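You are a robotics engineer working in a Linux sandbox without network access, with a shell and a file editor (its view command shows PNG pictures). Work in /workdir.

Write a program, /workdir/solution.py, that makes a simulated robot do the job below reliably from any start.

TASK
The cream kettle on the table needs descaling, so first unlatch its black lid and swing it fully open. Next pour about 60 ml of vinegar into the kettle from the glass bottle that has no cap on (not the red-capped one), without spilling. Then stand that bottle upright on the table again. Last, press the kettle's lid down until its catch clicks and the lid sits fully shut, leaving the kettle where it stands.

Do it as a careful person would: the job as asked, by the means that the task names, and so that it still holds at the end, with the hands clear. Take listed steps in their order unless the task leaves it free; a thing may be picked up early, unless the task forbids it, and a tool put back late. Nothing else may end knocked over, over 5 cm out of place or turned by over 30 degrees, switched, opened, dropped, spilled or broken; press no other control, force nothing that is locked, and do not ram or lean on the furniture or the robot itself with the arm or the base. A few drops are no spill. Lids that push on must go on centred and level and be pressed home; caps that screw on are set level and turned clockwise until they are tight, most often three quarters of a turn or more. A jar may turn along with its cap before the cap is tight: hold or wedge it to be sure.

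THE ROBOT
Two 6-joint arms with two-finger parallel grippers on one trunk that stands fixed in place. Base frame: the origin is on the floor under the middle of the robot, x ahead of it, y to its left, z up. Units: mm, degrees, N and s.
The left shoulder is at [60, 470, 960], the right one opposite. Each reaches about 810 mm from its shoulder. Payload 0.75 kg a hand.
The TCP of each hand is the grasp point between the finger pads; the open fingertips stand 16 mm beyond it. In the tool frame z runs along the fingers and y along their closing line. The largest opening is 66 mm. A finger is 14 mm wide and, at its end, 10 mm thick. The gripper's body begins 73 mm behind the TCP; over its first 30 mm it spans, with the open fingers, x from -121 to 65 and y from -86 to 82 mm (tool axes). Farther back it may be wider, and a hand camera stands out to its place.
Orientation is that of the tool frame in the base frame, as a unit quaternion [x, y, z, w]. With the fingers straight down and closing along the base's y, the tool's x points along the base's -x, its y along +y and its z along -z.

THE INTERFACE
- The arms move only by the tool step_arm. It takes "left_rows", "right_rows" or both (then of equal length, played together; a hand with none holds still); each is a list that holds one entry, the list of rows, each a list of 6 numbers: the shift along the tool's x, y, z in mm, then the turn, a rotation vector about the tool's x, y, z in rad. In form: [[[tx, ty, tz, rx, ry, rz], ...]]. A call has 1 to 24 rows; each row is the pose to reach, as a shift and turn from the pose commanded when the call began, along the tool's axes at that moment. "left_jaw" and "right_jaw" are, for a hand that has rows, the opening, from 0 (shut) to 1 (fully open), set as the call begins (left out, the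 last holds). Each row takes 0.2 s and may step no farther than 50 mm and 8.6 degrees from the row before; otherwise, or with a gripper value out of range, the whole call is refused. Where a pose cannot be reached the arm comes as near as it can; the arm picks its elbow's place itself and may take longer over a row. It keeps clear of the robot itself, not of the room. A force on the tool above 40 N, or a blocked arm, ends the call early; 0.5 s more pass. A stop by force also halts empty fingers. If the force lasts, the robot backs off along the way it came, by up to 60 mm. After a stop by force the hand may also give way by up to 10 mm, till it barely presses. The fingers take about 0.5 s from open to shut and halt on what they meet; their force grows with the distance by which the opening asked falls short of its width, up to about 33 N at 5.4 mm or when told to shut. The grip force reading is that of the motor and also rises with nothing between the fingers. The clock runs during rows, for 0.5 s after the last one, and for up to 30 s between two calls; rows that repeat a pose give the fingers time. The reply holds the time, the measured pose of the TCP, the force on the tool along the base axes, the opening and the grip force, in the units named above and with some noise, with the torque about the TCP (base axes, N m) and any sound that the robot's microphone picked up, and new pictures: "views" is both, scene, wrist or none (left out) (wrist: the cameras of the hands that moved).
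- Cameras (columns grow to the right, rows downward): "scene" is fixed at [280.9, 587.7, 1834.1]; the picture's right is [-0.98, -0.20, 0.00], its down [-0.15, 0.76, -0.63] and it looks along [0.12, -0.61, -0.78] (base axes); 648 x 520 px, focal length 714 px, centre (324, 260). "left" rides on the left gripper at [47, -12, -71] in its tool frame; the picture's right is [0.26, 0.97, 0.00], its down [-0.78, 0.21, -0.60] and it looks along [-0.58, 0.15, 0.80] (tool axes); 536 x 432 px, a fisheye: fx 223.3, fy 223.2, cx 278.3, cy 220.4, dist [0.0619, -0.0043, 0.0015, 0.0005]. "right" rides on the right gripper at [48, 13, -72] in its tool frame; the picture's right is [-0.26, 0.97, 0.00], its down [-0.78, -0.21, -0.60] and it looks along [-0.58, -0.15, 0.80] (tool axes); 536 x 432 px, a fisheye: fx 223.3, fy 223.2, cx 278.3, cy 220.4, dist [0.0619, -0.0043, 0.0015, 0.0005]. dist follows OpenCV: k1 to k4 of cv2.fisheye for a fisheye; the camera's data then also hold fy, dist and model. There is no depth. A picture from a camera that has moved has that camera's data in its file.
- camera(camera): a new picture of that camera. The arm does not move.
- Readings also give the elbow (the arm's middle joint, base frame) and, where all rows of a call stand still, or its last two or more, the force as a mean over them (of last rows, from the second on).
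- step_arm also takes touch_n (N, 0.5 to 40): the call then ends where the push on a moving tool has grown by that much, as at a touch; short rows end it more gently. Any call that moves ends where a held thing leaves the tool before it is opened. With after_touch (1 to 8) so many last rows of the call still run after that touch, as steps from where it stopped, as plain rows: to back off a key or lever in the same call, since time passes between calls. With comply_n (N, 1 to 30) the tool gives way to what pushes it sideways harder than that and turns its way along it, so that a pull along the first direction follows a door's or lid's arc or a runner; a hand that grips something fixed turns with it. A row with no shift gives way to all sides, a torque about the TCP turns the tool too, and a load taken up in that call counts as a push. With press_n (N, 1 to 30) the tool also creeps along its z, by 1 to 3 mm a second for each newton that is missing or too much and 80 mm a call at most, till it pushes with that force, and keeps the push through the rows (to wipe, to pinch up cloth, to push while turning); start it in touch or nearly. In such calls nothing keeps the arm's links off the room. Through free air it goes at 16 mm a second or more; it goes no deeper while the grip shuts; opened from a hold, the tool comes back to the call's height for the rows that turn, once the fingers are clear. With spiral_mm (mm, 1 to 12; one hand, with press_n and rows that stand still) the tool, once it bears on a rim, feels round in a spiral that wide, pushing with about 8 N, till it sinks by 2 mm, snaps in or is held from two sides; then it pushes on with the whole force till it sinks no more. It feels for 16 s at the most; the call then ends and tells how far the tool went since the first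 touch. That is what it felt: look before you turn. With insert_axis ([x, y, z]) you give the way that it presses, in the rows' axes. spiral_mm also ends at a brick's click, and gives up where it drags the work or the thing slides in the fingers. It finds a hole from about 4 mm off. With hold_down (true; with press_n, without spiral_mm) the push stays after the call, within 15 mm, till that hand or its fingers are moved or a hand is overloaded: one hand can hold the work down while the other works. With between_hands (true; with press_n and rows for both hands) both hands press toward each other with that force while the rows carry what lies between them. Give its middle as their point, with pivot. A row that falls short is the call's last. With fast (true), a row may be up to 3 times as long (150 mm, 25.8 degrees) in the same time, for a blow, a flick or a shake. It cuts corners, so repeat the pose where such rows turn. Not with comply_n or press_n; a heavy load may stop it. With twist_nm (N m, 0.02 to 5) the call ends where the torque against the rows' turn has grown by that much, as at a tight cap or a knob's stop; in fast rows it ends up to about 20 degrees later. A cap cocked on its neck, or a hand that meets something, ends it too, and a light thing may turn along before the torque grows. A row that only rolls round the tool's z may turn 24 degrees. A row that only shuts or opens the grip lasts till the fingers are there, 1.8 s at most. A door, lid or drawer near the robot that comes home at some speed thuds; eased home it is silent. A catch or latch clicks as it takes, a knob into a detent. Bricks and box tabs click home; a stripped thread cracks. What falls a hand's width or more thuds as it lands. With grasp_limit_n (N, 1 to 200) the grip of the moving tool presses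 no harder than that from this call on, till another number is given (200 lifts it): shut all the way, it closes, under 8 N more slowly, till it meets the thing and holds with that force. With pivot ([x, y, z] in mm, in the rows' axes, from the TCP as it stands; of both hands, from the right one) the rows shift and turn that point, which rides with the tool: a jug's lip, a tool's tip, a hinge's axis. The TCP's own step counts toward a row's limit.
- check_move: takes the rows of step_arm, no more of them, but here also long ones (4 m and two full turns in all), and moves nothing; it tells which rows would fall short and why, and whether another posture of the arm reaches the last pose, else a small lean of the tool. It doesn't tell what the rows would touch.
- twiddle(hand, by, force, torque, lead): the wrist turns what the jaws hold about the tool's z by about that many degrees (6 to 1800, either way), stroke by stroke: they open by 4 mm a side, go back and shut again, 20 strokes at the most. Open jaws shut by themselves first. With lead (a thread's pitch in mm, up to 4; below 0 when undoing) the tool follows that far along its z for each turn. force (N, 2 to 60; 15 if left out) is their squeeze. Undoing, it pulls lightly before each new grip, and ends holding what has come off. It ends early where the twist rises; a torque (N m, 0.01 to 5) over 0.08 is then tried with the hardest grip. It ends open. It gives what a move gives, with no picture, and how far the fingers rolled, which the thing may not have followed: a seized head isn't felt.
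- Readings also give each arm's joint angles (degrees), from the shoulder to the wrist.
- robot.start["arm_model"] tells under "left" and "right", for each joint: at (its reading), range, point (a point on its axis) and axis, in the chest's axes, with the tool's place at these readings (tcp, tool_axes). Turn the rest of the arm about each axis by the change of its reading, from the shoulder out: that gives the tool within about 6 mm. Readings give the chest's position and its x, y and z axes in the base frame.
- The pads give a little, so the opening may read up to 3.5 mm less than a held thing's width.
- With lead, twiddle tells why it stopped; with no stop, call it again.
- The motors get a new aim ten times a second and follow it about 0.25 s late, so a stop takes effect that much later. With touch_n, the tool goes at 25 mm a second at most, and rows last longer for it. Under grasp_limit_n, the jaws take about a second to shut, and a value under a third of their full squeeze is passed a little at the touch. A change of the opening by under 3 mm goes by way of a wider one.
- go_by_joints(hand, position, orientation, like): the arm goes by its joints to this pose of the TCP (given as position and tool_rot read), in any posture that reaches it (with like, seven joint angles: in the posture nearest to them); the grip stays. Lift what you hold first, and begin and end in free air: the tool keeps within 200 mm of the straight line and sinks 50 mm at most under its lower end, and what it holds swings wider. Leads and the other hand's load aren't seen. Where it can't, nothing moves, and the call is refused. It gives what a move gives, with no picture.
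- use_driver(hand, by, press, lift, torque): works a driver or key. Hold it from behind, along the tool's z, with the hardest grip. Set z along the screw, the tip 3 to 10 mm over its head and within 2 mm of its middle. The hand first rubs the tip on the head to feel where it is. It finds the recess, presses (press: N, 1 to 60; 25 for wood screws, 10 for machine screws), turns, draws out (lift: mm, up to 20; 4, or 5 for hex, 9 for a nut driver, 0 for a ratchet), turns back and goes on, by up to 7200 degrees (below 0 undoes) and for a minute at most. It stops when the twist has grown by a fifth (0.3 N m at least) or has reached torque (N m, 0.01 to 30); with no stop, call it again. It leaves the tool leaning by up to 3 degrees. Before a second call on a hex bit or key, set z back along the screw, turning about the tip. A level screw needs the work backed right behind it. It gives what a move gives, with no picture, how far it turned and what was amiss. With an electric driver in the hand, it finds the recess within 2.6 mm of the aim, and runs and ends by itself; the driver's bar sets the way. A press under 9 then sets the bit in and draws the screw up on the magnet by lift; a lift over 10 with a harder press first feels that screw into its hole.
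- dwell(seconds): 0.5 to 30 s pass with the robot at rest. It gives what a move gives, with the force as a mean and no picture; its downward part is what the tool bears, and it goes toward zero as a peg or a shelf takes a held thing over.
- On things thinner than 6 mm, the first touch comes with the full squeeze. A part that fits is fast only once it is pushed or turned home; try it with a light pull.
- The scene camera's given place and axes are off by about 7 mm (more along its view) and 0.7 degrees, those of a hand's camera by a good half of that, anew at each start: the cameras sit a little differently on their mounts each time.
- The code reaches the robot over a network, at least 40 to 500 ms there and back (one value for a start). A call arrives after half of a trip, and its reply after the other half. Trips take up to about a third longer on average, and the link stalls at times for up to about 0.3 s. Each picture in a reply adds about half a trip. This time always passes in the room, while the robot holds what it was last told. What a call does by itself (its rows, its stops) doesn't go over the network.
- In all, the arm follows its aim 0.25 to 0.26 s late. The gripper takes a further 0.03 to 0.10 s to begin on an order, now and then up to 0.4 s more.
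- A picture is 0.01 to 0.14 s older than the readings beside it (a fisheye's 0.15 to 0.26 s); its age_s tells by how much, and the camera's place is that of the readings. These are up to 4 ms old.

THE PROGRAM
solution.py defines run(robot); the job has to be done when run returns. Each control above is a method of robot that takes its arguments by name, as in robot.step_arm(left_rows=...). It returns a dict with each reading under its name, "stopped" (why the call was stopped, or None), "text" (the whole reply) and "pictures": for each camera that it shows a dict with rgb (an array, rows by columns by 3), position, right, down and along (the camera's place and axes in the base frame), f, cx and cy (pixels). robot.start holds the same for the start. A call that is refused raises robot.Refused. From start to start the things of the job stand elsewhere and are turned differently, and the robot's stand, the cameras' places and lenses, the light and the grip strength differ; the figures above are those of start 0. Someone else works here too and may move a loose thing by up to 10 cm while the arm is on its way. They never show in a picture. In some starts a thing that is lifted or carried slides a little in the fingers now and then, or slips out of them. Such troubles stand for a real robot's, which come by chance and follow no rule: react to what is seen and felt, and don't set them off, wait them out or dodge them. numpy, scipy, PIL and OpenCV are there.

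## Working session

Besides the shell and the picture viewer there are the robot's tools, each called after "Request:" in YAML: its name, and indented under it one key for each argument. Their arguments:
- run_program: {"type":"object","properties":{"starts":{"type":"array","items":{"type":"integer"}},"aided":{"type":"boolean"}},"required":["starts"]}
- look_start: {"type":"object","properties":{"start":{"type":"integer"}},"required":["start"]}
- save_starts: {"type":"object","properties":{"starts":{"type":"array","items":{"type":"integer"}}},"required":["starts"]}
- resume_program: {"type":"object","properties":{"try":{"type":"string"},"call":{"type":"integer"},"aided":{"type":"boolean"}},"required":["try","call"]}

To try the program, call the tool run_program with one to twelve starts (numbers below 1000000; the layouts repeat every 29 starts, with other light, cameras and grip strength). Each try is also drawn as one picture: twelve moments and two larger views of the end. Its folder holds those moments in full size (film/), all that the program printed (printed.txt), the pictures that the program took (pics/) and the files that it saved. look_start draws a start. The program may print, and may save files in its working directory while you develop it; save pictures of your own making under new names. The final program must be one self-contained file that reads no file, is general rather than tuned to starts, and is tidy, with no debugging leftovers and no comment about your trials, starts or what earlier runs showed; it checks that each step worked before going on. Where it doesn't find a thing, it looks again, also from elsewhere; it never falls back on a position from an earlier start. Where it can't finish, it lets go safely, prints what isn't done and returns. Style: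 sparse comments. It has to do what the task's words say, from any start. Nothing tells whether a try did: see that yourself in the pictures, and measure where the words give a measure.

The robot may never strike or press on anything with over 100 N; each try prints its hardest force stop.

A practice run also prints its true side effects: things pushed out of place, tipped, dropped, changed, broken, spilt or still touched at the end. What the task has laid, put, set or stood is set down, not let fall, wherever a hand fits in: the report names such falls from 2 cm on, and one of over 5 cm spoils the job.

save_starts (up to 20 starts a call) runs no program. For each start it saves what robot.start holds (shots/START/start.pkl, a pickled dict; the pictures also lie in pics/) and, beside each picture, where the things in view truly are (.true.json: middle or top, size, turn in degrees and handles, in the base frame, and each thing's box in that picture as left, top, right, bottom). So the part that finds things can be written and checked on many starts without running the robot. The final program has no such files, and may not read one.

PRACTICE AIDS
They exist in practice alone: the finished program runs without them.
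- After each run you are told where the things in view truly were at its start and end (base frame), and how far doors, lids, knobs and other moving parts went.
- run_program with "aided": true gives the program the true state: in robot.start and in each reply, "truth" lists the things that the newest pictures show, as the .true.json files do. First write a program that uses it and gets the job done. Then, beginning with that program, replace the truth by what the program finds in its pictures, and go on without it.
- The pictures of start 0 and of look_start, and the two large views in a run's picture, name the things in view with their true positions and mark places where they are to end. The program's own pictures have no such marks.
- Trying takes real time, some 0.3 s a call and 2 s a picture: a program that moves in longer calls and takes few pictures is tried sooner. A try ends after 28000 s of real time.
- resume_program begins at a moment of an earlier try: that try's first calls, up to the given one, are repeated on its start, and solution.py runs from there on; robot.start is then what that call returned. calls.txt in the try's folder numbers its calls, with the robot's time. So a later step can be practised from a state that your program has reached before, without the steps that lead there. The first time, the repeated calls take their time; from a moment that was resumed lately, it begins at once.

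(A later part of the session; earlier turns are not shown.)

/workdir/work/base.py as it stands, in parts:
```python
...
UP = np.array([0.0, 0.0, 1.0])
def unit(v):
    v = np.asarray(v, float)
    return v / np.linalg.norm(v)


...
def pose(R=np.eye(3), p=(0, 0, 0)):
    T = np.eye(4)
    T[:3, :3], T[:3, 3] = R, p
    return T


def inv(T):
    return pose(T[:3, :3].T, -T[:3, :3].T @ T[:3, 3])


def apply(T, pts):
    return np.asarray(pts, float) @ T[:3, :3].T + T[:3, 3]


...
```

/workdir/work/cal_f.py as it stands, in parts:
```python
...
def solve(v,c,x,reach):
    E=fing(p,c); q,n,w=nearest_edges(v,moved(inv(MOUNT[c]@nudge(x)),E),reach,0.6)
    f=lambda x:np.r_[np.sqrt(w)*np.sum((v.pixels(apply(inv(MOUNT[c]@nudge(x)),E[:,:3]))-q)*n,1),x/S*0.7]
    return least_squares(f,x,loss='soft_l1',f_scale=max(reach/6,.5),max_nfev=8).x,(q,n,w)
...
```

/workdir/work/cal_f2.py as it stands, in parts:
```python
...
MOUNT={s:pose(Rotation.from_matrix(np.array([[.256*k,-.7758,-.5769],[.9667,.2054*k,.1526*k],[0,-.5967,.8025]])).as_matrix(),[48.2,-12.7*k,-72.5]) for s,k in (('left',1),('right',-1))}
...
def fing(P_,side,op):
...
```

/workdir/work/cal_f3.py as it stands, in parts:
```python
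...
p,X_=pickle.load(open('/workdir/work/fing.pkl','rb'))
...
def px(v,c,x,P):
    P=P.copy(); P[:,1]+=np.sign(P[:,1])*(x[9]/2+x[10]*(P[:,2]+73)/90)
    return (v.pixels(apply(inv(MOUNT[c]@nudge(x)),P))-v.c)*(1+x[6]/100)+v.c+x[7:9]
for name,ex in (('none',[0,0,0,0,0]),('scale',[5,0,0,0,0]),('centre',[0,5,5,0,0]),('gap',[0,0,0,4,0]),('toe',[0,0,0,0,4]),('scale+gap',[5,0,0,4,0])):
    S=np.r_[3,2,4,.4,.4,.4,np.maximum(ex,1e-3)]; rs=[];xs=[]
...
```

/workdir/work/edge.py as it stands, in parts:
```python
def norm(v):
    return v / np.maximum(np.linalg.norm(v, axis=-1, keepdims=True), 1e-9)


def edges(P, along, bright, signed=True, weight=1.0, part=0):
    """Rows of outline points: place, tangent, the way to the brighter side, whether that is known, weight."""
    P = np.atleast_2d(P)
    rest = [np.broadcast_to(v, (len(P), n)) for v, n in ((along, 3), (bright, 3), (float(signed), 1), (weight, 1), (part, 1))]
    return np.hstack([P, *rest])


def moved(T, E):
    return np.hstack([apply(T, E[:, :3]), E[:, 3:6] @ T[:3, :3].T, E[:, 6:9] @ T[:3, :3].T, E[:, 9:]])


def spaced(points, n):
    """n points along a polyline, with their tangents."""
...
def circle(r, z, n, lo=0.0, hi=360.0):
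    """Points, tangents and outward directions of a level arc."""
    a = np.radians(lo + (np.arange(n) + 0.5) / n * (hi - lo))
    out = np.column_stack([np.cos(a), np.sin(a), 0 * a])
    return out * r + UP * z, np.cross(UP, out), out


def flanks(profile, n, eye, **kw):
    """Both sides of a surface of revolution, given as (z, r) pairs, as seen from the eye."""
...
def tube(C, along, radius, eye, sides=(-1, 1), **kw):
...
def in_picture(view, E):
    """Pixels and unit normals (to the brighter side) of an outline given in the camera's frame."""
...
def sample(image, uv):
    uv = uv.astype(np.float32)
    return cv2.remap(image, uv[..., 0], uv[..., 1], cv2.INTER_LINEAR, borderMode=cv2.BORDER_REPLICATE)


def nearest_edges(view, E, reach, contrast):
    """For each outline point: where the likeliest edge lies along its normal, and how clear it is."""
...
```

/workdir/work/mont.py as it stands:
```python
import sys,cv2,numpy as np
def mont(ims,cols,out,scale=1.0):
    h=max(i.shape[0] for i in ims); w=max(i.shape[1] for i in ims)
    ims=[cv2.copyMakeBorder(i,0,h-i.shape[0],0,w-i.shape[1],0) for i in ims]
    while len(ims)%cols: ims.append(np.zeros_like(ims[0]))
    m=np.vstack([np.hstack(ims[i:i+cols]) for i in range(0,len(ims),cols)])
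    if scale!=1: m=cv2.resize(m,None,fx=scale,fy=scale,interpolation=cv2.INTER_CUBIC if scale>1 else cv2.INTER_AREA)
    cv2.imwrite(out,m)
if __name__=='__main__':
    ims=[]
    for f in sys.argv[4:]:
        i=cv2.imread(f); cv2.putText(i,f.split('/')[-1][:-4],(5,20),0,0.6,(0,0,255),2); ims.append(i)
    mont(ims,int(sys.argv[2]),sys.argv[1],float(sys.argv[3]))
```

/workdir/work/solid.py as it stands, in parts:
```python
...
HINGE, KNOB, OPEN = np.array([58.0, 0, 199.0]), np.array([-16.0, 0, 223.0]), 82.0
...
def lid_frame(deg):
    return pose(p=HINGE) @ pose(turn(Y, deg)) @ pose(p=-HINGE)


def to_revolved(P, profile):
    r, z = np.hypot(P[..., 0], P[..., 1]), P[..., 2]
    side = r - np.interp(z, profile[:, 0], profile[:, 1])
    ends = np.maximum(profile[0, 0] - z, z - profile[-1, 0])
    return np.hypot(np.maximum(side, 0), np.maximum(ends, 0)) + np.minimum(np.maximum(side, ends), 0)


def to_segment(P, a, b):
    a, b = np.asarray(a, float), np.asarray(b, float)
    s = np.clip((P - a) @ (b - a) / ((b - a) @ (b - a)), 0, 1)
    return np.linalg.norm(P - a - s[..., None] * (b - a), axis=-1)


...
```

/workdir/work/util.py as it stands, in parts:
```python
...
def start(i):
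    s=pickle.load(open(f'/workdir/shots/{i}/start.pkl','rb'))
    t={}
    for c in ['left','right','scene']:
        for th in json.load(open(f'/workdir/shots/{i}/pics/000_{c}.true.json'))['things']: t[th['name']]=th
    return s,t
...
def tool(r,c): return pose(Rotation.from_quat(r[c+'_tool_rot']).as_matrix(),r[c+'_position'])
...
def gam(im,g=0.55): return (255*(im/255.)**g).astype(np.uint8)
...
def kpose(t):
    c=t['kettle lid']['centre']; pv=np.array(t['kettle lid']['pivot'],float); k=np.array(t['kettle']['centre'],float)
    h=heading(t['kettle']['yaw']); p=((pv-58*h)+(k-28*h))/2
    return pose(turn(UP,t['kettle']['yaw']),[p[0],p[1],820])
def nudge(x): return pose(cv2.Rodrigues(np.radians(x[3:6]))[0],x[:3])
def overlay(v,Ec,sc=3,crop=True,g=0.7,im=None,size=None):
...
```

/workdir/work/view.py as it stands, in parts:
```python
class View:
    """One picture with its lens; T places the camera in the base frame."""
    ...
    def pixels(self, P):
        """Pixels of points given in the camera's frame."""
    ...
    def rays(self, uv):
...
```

```bash
cd /workdir; cat > work/cal_f4.py <<'E'
src=open('/workdir/work/cal_f3.py').read()
exec(src[:src.index("for name,ex in")])
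S=np.r_[9,9,9,3,3,3,1e-3,9,9,[1e-3]*2]; out=[]
for j,(vs,c,_) in enumerate(data):
    if j in(18,70): continue
    x=X_[j]; v,op=vs[0]; E=fing(p,c,op); f0=v.f; v.f=f0*(1+x[6]/100); q,n,w=nearest_edges(v,moved(inv(MOUNT[c]@nudge(x)),E),3,0.6); v.f=f0
    xf=least_squares(lambda x:np.r_[np.sqrt(w)*np.sum((px(v,c,x,E[:,:3])-q)*n,1),x/S*.3],np.r_[x[:6],0,0,0,0,0],loss='soft_l1',f_scale=.3).x
    # border
    g=v.smooth.mean(2); pts=[]
    for y in range(5,200,3):
        r=g[y]; a=np.argmax(r>r[np.argmax(r>20)+4]/2); b=535-np.argmax(r[::-1]>20)
        pts.append([a,y]); 
        if b<533: pts.append([b,y])
    pts=np.array(pts,float); cc=least_squares(lambda z:np.linalg.norm(pts-z[:2],axis=1)-z[2],[278,220,270],loss='cauchy').x
    # plank front edge: dark/bright boundary near the top of the picture
    k=1 if c=='left' else -1
    ys=[];
    for u in range(*((170,370) if k>0 else (130,400)),3):
        col=g[0:110,u]; d=col[2:]-col[:-2]; i=np.argmax(d/(col[:-2]+15))
        if 1<i<105: ys.append([u,i+1+0.5*(d[i-1]-d[i+1])/(d[i-1]-2*d[i]+d[i+1]-1e-6)])
    ys=np.array(ys); c0=v.c.copy()
    def res(z):
        v.c=c0+[0,z[2]]; r=v.rays(ys)@unit([z[0],1,z[1]])*223; v.c=c0; return r
    z0=np.linalg.svd(v.rays(ys))[2][2]; z0=z0/z0[1]
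    o=least_squares(res,[z0[0],z0[2],0],loss='cauchy',f_scale=.3)
    if np.mean(np.abs(o.fun)<.3)>.8: out.append([xf[7],xf[8],o.x[2],*cc])
out=np.array(out); print(len(out)); print(out[:14].round(1)); print(np.corrcoef(out.T).round(2))
E
python3 work/cal_f4.py
```

```text
0
[]
nan
numpy/lib/_function_base_impl.py:571: RuntimeWarning: Mean of empty slice.
  avg = a.mean(axis, **keepdims_kw)
numpy/_core/_methods.py:136: RuntimeWarning: invalid value encountered in divide
  ret = um.true_divide(
numpy/lib/_function_base_impl.py:3057: RuntimeWarning: Degrees of freedom <= 0 for slice
  c = cov(x, y, rowvar, dtype=dtype)
numpy/lib/_function_base_impl.py:2914: RuntimeWarning: divide by zero encountered in divide
  c *= np.true_divide(1, fact)
numpy/lib/_function_base_impl.py:2914: RuntimeWarning: invalid value encountered in multiply
  c *= np.true_divide(1, fact)
```

```bash
cd /workdir; python3 - <<'E'
s=open('work/cal_f4.py').read()
a=s.index("    # plank front edge"); b=s.index("out=np.array(out)")
s=s[:a]+'''    k=1 if c=='left' else -1
    t=start(j//2)[1]; tx=t['lid']['centre'][0]+280-390; ty=t['lid']['centre'][1]+500
    P,tg=spaced([[tx,ty+730,820],[tx,ty-730,820]],300); E=moved(inv(v.T),edges(P,tg,[1,0,0]))
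    uv,n=in_picture(v,E); ok=(np.linalg.norm(uv-v.c,axis=1)<245)&(uv[:,1]>6)&(uv[:,1]<150)&(uv[:,0]<525); E=E[ok]
    if len(E)<40: continue
    z=np.zeros(3)
    for reach in (30,20,10,5,3):
        Ez=moved(nudge(np.r_[0,0,0,z]),E); q,n,w=nearest_edges(v,Ez,reach,0.6)
        z=least_squares(lambda z:np.r_[w*np.sum((v.pixels(apply(nudge(np.r_[0,0,0,z]),E[:,:3]))-q)*n,1),z*.05],z,loss='cauchy',f_scale=reach/6).x
    ys=q[w>.2]; c0=v.c.copy()
    if len(ys)<40: continue
    def res(z):
        v.c=c0+[0,z[2]]; r=v.rays(ys)@unit([z[0],1,z[1]])*223; v.c=c0; return r
    z0=np.cross(Ez[0,:3],Ez[-1,:3]); z0=z0/z0[1]
    o=least_squares(res,[z0[0],z0[2],0],loss='cauchy',f_scale=.3)
    if np.mean(np.abs(o.fun)<.35)>.75: out.append([xf[7],xf[8],o.x[2],*cc,np.ptp(ys[:,0])])
'''+s[b:]
open('work/cal_f4.py','w').write(s)
E
python3 work/cal_f4.py
```

```text
55
[[ 10.3   4.3  10.4 279.  220.7 269.3 217.8]
 [ 10.    5.4  11.5 279.  220.8 269.4 201.1]
 [  2.1  -3.    9.3 278.9 220.8 269.6 180.3]
 [ -2.4   3.7   7.  278.8 219.7 269.  231.5]
 [  5.    8.3   9.8 278.9 220.  269.1 212.3]
 [ 13.2  15.   16.2 278.7 220.3 268.7 180.5]
 [  7.4   1.5  17.6 278.7 220.1 268.6 167. ]
 [  3.8  -2.3   7.  278.8 220.3 268.8 199.6]
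 [-16.6 -15.5   2.3 279.  220.4 269.7 245.8]
 [  0.8   0.6   7.2 278.9 219.9 269.1 176.4]
 [  9.3   4.9   3.  278.7 220.4 268.8 264. ]
 [  2.4   1.9   3.1 278.9 219.7 269.  263.6]
 [-11.7   7.7  18.8 279.  219.8 269.2 158. ]
 [ -4.9  -4.1   6.7 278.8 220.5 269.  239.2]]
[[ 1.    0.37  0.15 -0.34 -0.08 -0.38 -0.16]
 [ 0.37  1.    0.17  0.    0.12 -0.05 -0.13]
 [ 0.15  0.17  1.    0.03  0.02  0.02 -0.6 ]
 [-0.34  0.    0.03  1.    0.2   0.8   0.02]
 [-0.08  0.12  0.02  0.2   1.    0.54 -0.04]
 [-0.38 -0.05  0.02  0.8   0.54  1.   -0.  ]
 [-0.16 -0.13 -0.6   0.02 -0.04 -0.    1.  ]]
```

```bash
cd /workdir; cat > work/t_lens.py <<'E'
import sys; sys.path.insert(0,'/workdir/work')
from util import *
ims=[]
for i,c in ((0,'left'),(5,'right'),(12,'right')):
    s,t=start(i); v=View(s['pictures'][c])
    xs,ys=np.meshgrid(np.arange(100,900,2.),np.arange(-500,500,2.))
    P=np.stack([xs,ys+s[c+'_position'][1],0*xs+820],-1)
    im=sample(gam(v.rgb[:,:,::-1]),v.pixels(apply(inv(v.T),P)))
    im=cv2.resize(im,None,fx=1.6,fy=1.6)
    ims.append(im)
mont(ims,3,'/workdir/work/v.png')
E
python3 work/t_lens.py
```

```text
(no output)
```

View /workdir/work/v.png

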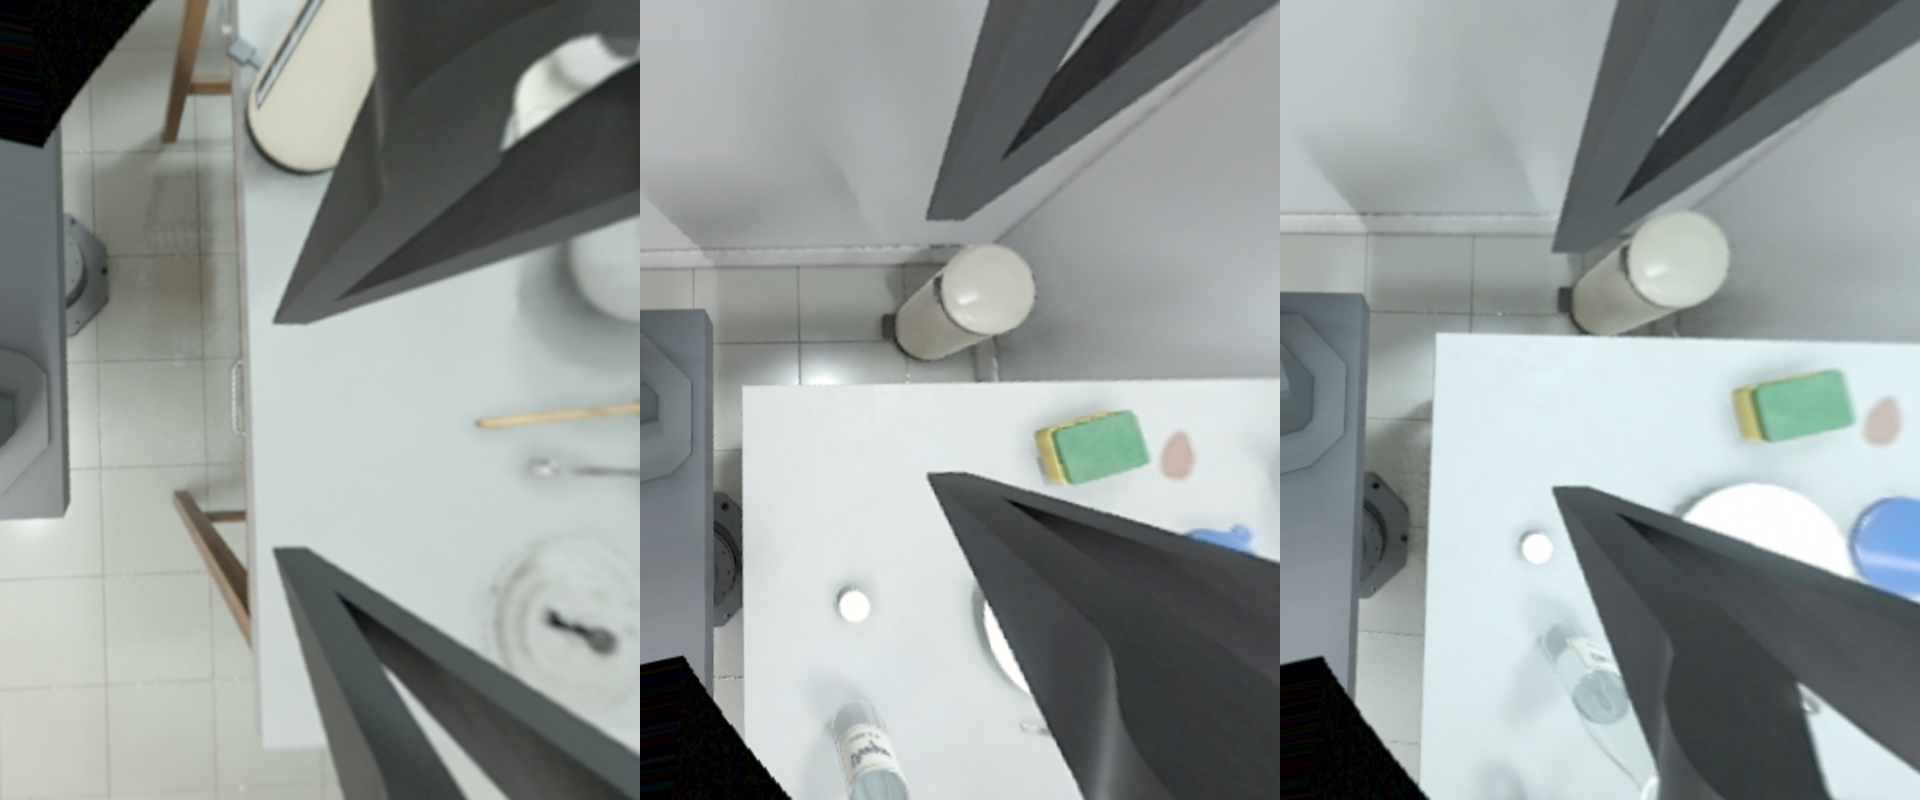

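```bash
cd /workdir; cat > work/kmodel.py <<'E'
KP = dict(r14=77, r30=77.5, r60=75, r100=70, r140=64.5, r170=60, r190=57.5, band=13, rband=76.5, rfoot=75,
          lr=54, lz=201, lt=3, chord=35, d45=206, d30=209.5, d15=211, kr=6.5, kz=222.5, kt=4.5, stem=5,
          ht=11, hz0=180, hz1=180, hx1=104, hx2=120, hz2=165, hx3=125.5, hz3=75, hx4=108, hz4=50, hz5=45,
          ga=9.5, g0=35, g1=135, bw=16, br=4, bx=58, bz=199, sx=80, s15=73, s30=61, s45=57, rim=57.5, rz=194.5, sz=196)

def kettle_edges(eye, deg, p=KP, n=1.0):
    prof = np.array([[14, p['r14']], [30, p['r30']], [60, p['r60']], [100, p['r100']], [140, p['r140']], [170, p['r170']], [190, p['r190']]])
    parts = [flanks(prof, 14, eye, signed=False, part=1)]
    P, t, out = circle(p['rband'], p['band'], 48)
    parts.append(edges(P, t, UP - 0.3 * out, part=2))
    P, t, out = circle(p['rfoot'], 0, 48)
    parts.append(edges(P, t, out * 0.3 - UP, part=3))
    a, b, c, d = np.array([p['hx1'], p['hz1']]), np.array([p['hx2'], p['hz2']]), np.array([p['hx3'], p['hz3']]), np.array([p['hx4'], p['hz4']])
    def bend(a, da, b, db):
        k = np.linalg.solve(np.column_stack([da, -db]), b - a); m = a + k[0] * da
        return [(1 - s) ** 2 * a + 2 * s * (1 - s) * m + s * s * b for s in np.linspace(0, 1, 7)]
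    s0, e0 = np.array([66, p['hz0']]), np.array([82, p['hz5']])
    path = np.array([s0] + bend(a, a - s0, b, c - b) + bend(c, c - b, d, e0 - d) + [e0])
    C, t = spaced(np.insert(path, 1, 0, axis=1), 28)
    parts.append(tube(C, t, p['ht'], eye, part=4))
    z = np.linspace(p['g0'] + 5, p['g1'] - 5, 8); r = np.interp(z, prof[:, 0], prof[:, 1]) + 0.5
    for s in (-1, 1):
        P = np.column_stack([0 * z + s * p['ga'], -np.sqrt(r * r - p['ga'] ** 2), z])
        parts.append(edges(P, norm(np.gradient(P, axis=0)), [s, 0, 0], part=5))
    for z, s in ((p['g0'], -1), (p['g1'], 1)):
        P, t, out = circle(np.interp(z, prof[:, 0], prof[:, 1]) + 0.5, z, 2, 264, 276)
        parts.append(edges(P, t, UP * s, part=5))
    ang = np.linspace(-50, 50, 41)
    from scipy.interpolate import CubicSpline
    rr = CubicSpline([-55, -42, -26, -12, 0, 12, 26, 42, 55], [p['rim'], p['s45'], p['s30'], p['s15'], p['sx'], p['s15'], p['s30'], p['s45'], p['rim']])(ang)
    C, t = spaced(np.column_stack([-rr * np.cos(np.radians(ang)), rr * np.sin(np.radians(ang)), p['rz'] + (p['sz'] - p['rz']) * (rr - p['rim']) / 23]), 16)
    parts.append(tube(C, t, 2.0, eye, signed=False, weight=0.5, part=6))
    C, t, out = circle(p['rim'], p['rz'], 26, -130, 130)
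    parts.append(tube(C, t, 2.0, eye, signed=False, weight=0.5 * (deg > 20), part=7))
    C, t = spaced([[p['bx'], -p['bw'], p['bz']], [p['bx'], p['bw'], p['bz']]], 4)
    parts.append(tube(C, t, p['br'], eye, part=8))
    L = lid_frame(deg); e = apply(inv(L), eye); lid = []
    half = math.degrees(math.acos(-p['chord'] / p['lr']))
    C, t, out = circle(p['lr'], p['lz'], 36, -half, half)
    lid.append(tube(C, t, p['lt'], e, part=10))
    w = math.sqrt(p['lr'] ** 2 - p['chord'] ** 2)
    C, t = spaced([[-p['chord'], -w, p['lz']], [-p['chord'], w, p['lz']]], 9)
    lid.append(tube(C, t, p['lt'], e, part=11))
    D = flanks(np.array([[p['lz'] + p['lt'], p['lr']], [p['d45'], 45], [p['d30'], 30], [p['d15'], 15]]), 8, e, part=12)
    D[:, 10] *= D[:, 0] > -p['chord']
    lid.append(D)
    a = np.radians(np.linspace(-85, 85, 11))
    head = np.column_stack([p['kz'] + p['kt'] * np.sin(a), p['kr'] + p['kt'] * np.cos(a)])
    at = pose(p=[KNOB[0], 0, 0]); ek = e - at[:3, 3]
    C, t, out = circle(p['kr'], p['kz'], 16)
    lid.append(moved(at, tube(C, t, p['kt'], ek, signed=False, part=13)))
    lid.append(moved(at, flanks(np.array([[211, p['stem']], [218, p['stem']]]), 2, ek, part=14)))
    return np.vstack(parts + [moved(L, np.vstack(lid))])

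def kettle_visible(E, eye, deg, p=KP):
    prof = np.array([[0, p['rfoot'] - 1], [11, p['rband'] - 1.5], [14, p['r14']], [30, p['r30']], [60, p['r60']], [100, p['r100']], [140, p['r140']], [170, p['r170']], [194, p['r190'] - 1]])
    part = E[:, 11]
    start = E[:, :3] + 1.5 * norm(E[:, 6:9])
    mark = np.isin(part, (2, 3, 5))
    start[mark] = E[mark, :3] + 2 * norm(E[mark, :3] * [1, 1, 0])
    ray = norm(eye - start)
    t = np.r_[-np.arange(130, 0, -5.0), 0, np.arange(3, 170, 5.0)]
    Q = start[:, None] + t[:, None] * ray[:, None]
    body = to_revolved(Q, prof) < -0.5
    bar = np.insert(np.array([[55, p['hz0']], [p['hx1'] + 4, p['hz1']], [p['hx2'], p['hz2'] + 2], [p['hx3'], p['hz3'] - 6], [p['hx4'] + 4, p['hz4']], [72, p['hz5']]]), 1, 0, axis=1)
    dark = np.min([to_segment(Q, a, b) for a, b in zip(bar, bar[1:])], 0) < p['ht'] - 2
    Lq = apply(inv(lid_frame(deg)), Q)
    plate = np.array([[p['lz'] - p['lt'], p['lr']], [p['lz'], p['lr'] + p['lt'] - .5], [p['lz'] + p['lt'] - .5, p['lr']], [p['d45'] - .5, 45], [p['d30'] - .5, 30], [p['d15'] - .5, 15]])
    lid = (to_revolved(Lq, plate) < 0) & (Lq[..., 0] > -p['chord'] - p['lt'])
    knob = np.hypot(np.maximum(np.hypot(Lq[..., 0] - KNOB[0], Lq[..., 1]) - p['kr'], 0), Lq[..., 2] - p['kz']) < p['kt']
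    front = t >= 0
    hidden = (body | dark | lid | knob)[:, front].any(1)
    onlid = (dark | lid | knob)[:, ~front].any(1) & ~body[:, (t < 0) & (t > -8)].any(1) & ~mark
    inward = (np.sum(E[:, 6:8] * E[:, :2], 1) < 0) & np.isin(part, (6, 7))
    inward |= (part == 13) & knob.any(1)
    return ~hidden & ~inward, onlid
E
cat >> work/edge.py <<'E'


MOUNT = {s: pose(Rotation.from_matrix([[0.256 * k, -0.7758, -0.5769], [0.9667, 0.2054 * k, 0.1526 * k],
                                       [0, -0.5967, 0.8025]]).as_matrix(), [48.2, -12.7 * k, -72.5])
         for s, k in (('left', 1), ('right', -1))}


def nudge(x):
    return pose(cv2.Rodrigues(np.radians(x[3:6]))[0], x[:3])


def on_finger(s, opening, x, z, out=0.0):
    return [x, s * (opening / 2 + out + 0.085 * (16 - z)), z]


def finger_edges(side, opening):
    far = 1 if side == 'left' else -1
    parts = []
    for s in (-1, 1):
        f = lambda *a: on_finger(s, opening, *a)
        pieces = [(f(-1.6, 16.1), f(-22.9, -48), [-1, -s / 2, 0], 16), (f(8.8, 16.1), f(-1.6, 16.1), [0, -0.3 * s, 1], 3)]
        if s == far:
            pieces += [(f(8.8, 16.1), f(22.2, -30), [1, 0, 0.3], 12), (f(4, -56), f(16, -56), UP, 4)]
        else:
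            pieces += [(f(8.8, 16.1), f(22.2, -30, 5), [1, s / 2, 0.5], 12)]
        parts += [edges(*spaced([a, b], n), bright) for a, b, bright, n in pieces]
    return np.vstack(parts)


def finger_mask(view, mount, opening):
    """Where the hand's own fingers and the lens's border hide the scene."""
    mask = np.ones(view.rgb.shape[:2], np.uint8)
    if view.dist is None:
        return mask * 0
    cv2.circle(mask, tuple(int(c) for c in view.c), 262, 0, -1)
    shape = [(8.8, 16, 2), (22, -30, 8), (27, -40, 16), (30, -50, 22), (24, -72, 24), (-22, -72, 0), (-23, -48, 0), (-1.6, 16, 0)]
    for s in (-1, 1):
        for deep in (0, 1):
            corners = [on_finger(s, opening, x, z, out * deep) for x, z, out in shape + shape[:1]]
            uv = view.pixels(apply(inv(mount), spaced(corners, 150)[0]))
            cv2.fillPoly(mask, [uv.round().astype(np.int32)], 1)
    return cv2.dilate(mask, np.ones((7, 7), np.uint8))


def unmasked(mask, uv):
    h, w = mask.shape
    inside = (uv > 3).all(-1) & (uv[..., 0] < w - 4) & (uv[..., 1] < h - 4)
    return inside & (mask[np.clip(uv[..., 1].astype(int), 0, h - 1), np.clip(uv[..., 0].astype(int), 0, w - 1)] == 0)
E
cat > work/cal_k.py <<'E'
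import sys; sys.path.insert(0,'/workdir/work')
from util import *
exec(open('/workdir/work/kmodel.py').read())
from scipy.optimize import least_squares
FX=pickle.load(open('/workdir/work/fing.pkl','rb'))[1]
def mount_of(i,c):
    s,t=start(i); v=View(s['pictures'][c]); E=finger_edges(c,66); x=np.zeros(6); S=np.array([3,2,5,.35,.35,.35])
    for reach in (22,16,10,6,4,3):
        q,n,w=nearest_edges(v,moved(inv(MOUNT[c]@nudge(x)),E),reach,.6)
        x=least_squares(lambda x:np.r_[np.sqrt(w)*np.sum((v.pixels(apply(inv(MOUNT[c]@nudge(x)),E[:,:3]))-q)*n,1),x/S*reach/4],x,loss='cauchy',f_scale=reach/5).x
    return MOUNT[c]@nudge(x)
data=[]
for i in range(40):
    s,t=start(i); v=View(s['pictures']['scene']); K=kpose(t)
    data.append(dict(v=v,A=v.T,M=np.eye(4),K=K,deg=0,S=np.array([5,5,9,.5,.5,.5]),x=np.zeros(6),mask=finger_mask(v,None,0),name=f's{i}'))
def add_run(run,i,maxn=99):
    s,t=start(i); K=kpose(t); M={c:mount_of(i,c) for c in ('left','right')}; last=s; cnt=0
    for side,tag,cmd,r in pickle.load(open(f'/workdir/runs/{run}/log.pkl','rb')):
        if 'left_opening' in r: last=r; continue
        if side=='scene' or cnt>=maxn: continue
        tr={th['name']:th for th in r['truth']}
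        if 'kettle' not in tr or 'kettle lid' not in tr: continue
        v=View(r['pictures'][side]); cnt+=1
        data.append(dict(v=v,A=tool(last,side),M=M[side],K=kpose(tr),deg=max(tr['kettle lid']['now'],0),S=np.array([6,6,6,3,3,3.]),x=np.zeros(6),mask=finger_mask(v,M[side],last[side+'_opening']),name=f'{run}{side}{cnt}'))
add_run('003_start0',0); add_run('004_start0',0,7); add_run('005_start9',9,7)
def rel(d,x): return inv(d['A']@nudge(x)@d['M'])@d['K']
def model(d,p,x=None):
    T=rel(d,d['x'] if x is None else x); eye=inv(T)[:3,3]; E=kettle_edges(eye,d['deg'],p); vis,on=kettle_visible(E,eye,d['deg'],p)
    E[:,10]*=vis*np.where(on,0.3*(E[:,11]==13),1)*unmasked(d['mask'],d['v'].pixels(apply(T,E[:,:3])))
    return E,eye
def fit(d,p,reach):
    v=d['v']; E,eye=model(d,p); q,n,w=nearest_edges(v,moved(rel(d,d['x']),E),reach,0.25); w=w*E[:,10]
    d['x']=least_squares(lambda x:np.r_[np.sqrt(w)*np.sum((v.pixels(apply(rel(d,x),E[:,:3]))-q)*n,1),x/d['S']*reach/3],d['x'],loss='cauchy',f_scale=reach/4,max_nfev=10).x
    return E,eye,q,n,w
if __name__=='__main__':
    p=dict(KP)
    for d in data:
        for reach in (20,20,14,10,7,5): fit(d,p,reach)
    keys=[k for k in p if k not in('bx','bz','bw','rim','rz')]; p0=dict(p)
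    for reach in (6,5,4,4,3,3,3):
        H=np.eye(len(keys))*1.0; g=np.array([p[k]-p0[k] for k in keys])*1.0; rs=[]
        for d in data:
            E,eye,q,n,w=fit(d,p,reach); v=d['v']; x=d['x']
            def res(P,x): return np.r_[np.sum((v.pixels(apply(rel(d,x),P))-q)*n,1),x/d['S']*1.5]
            r=res(E[:,:3],x); W=np.r_[w/(1+(r[:-6]/(reach/4))**2),np.ones(6)]
            Jp=np.column_stack([(res(kettle_edges(eye,d['deg'],{**p,k:p[k]+.05})[:,:3],x)-r)/.05 for k in keys]); Jx=np.column_stack([(res(E[:,:3],x+np.eye(6)[j]*.01)-r)/.01 for j in range(6)])
            Jp=np.clip(np.nan_to_num(Jp),-8,8)
            WJx=Jx*W[:,None]; Hi=np.linalg.inv(Jx.T@WJx); C=Jp.T@WJx
            H+=Jp.T@(Jp*W[:,None])-C@Hi@C.T; g+=Jp.T@(W*r)-C@Hi@(WJx.T@r); rs.append((np.abs(r[:-6])<1)@w/max(E[:,10].sum(),1e-6))
        for k,s in zip(keys,np.linalg.solve(H,g)): p[k]-=np.clip(s*1.3,-3,3)
        print(reach,np.mean(rs).round(3))
    print({k:round(float(v),1) for k,v in p.items()})
    pickle.dump((p,[d['x'] for d in data]),open('/workdir/work/kp.pkl','wb'))
    for d,r in list(zip(data,rs))[40:]: print(d['name'],d['x'].round(1),round(r,2))
    print(np.round(rs[:40],2), np.std([d['x'] for d in data[:40]],0))
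    sel=[data[j] for j in (1,2,5,25,43,46,49,52,54,55,56,58)]
    mont([overlay(d['v'],moved(rel(d,d['x']),model(d,p)[0]),size=480) for d in sel],4,'/workdir/work/v.png')
E
time python3 work/cal_k.py
```

```text
6 0.436
5 0.512
4 0.543
4 0.551
3 0.553
3 0.551
3 0.552
{'r14': 77.5, 'r30': 77.8, 'r60': 74.6, 'r100': 70.1, 'r140': 65.9, 'r170': 59.7, 'r190': 58.1, 'band': 15.9, 'rband': 78.1, 'rfoot': 76.7, 'lr': 54.0, 'lz': 197.0, 'lt': 4.9, 'chord': 37.7, 'd45': 206.0, 'd30': 209.5, 'd15': 211.0, 'kr': 5.9, 'kz': 221.8, 'kt': 4.3, 'stem': 5.0, 'ht': 11.0, 'hz0': 180.0, 'hz1': 178.0, 'hx1': 101.8, 'hx2': 120.7, 'hz2': 162.1, 'hx3': 126.1, 'hz3': 76.7, 'hx4': 107.4, 'hz4': 46.3, 'hz5': 38.3, 'ga': 14.3, 'g0': 35.1, 'g1': 135.4, 'bw': 16.0, 'br': 6.2, 'bx': 58.0, 'bz': 199.0, 'sx': 78.2, 's15': 69.0, 's30': 59.1, 's45': 57.0, 'rim': 57.5, 'rz': 194.5, 'sz': 195.1}
003_start0left1 [ 0.5 -5.4  1.8  1.2 -1.2 -2.4] 0.39
003_start0left2 [ 4.5  4.3  3.1  2.2 -3.7  1.8] 0.35
003_start0left3 [ 6.4 -2.3 -0.9  1.7 -2.4 -3.2] 0.48
003_start0left4 [-1.6 -3.9 -3.3  0.8 -0.9 -2.9] 0.42
003_start0right5 [-3.2 -2.1 -0.9  0.5  0.5  0.4] 0.63
003_start0right6 [-4.4 -1.   2.  -0.3  0.9  0.4] 0.64
003_start0right7 [-4.7  0.4  0.7 -0.6  1.3  0.6] 0.64
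003_start0right8 [-4.6 -4.1  0.8 -1.6  1.  -0.1] 0.69
003_start0right9 [-4.2  1.1  3.6 -1.4  1.   0.8] 0.7
004_start0left1 [-5.   0.  -1.3  0.5 -1.1 -2.5] 0.47
004_start0left2 [-5.4  5.2  0.9  4.7 -1.1  3. ] 0.36
004_start0left3 [-2.4 -0.1 -0.   2.  -2.2  0.6] 0.37
004_start0left4 [-4.6 -0.5  0.5  2.6 -0.9  0.9] 0.28
004_start0left5 [-4.8 -0.8  0.7  1.9 -1.   0. ] 0.28
004_start0left6 [-1.8 -2.5 -0.8 -0.9 -2.3 -3.7] 0.38
004_start0left7 [-2.2 -2.3 -0.4  0.2 -2.  -2.4] 0.43
005_start9left1 [11.7  2.9  2.5  1.7  2.7  1.1] 0.51
005_start9left2 [ 7.5 -3.2  1.7  1.9  2.2  1.5] 0.28
005_start9left3 [ 4.  -0.8 -0.3  2.6  2.4 -0.7] 0.26
005_start9left4 [11.6  1.1  0.4  1.9  2.6  0.5] 0.48
005_start9left5 [11.6  1.3  0.9  2.2  2.4  0.9] 0.48
005_start9left6 [11.5  0.5  0.2  2.1  2.2  0.5] 0.47
005_start9left7 [11.4  0.3  0.1  2.1  2.2  0.4] 0.43
[0.65 0.57 0.6  0.62 0.6  0.57 0.67 0.63 0.53 0.62 0.68 0.66 0.69 0.61 0.64 0.6  0.41 0.6  0.73 0.63 0.5  0.62 0.67 0.42 0.69 0.66 0.74 0.5  0.69 0.62 0.67 0.55 0.57 0.63 0.43 0.67 0.56 0.61 0.6
 0.67] [5.17142725 5.12536273 7.55637764 0.41761336 0.45886984 0.42855199]
real	5m11.943s
user	5m53.512s
sys	0m2.134s
```

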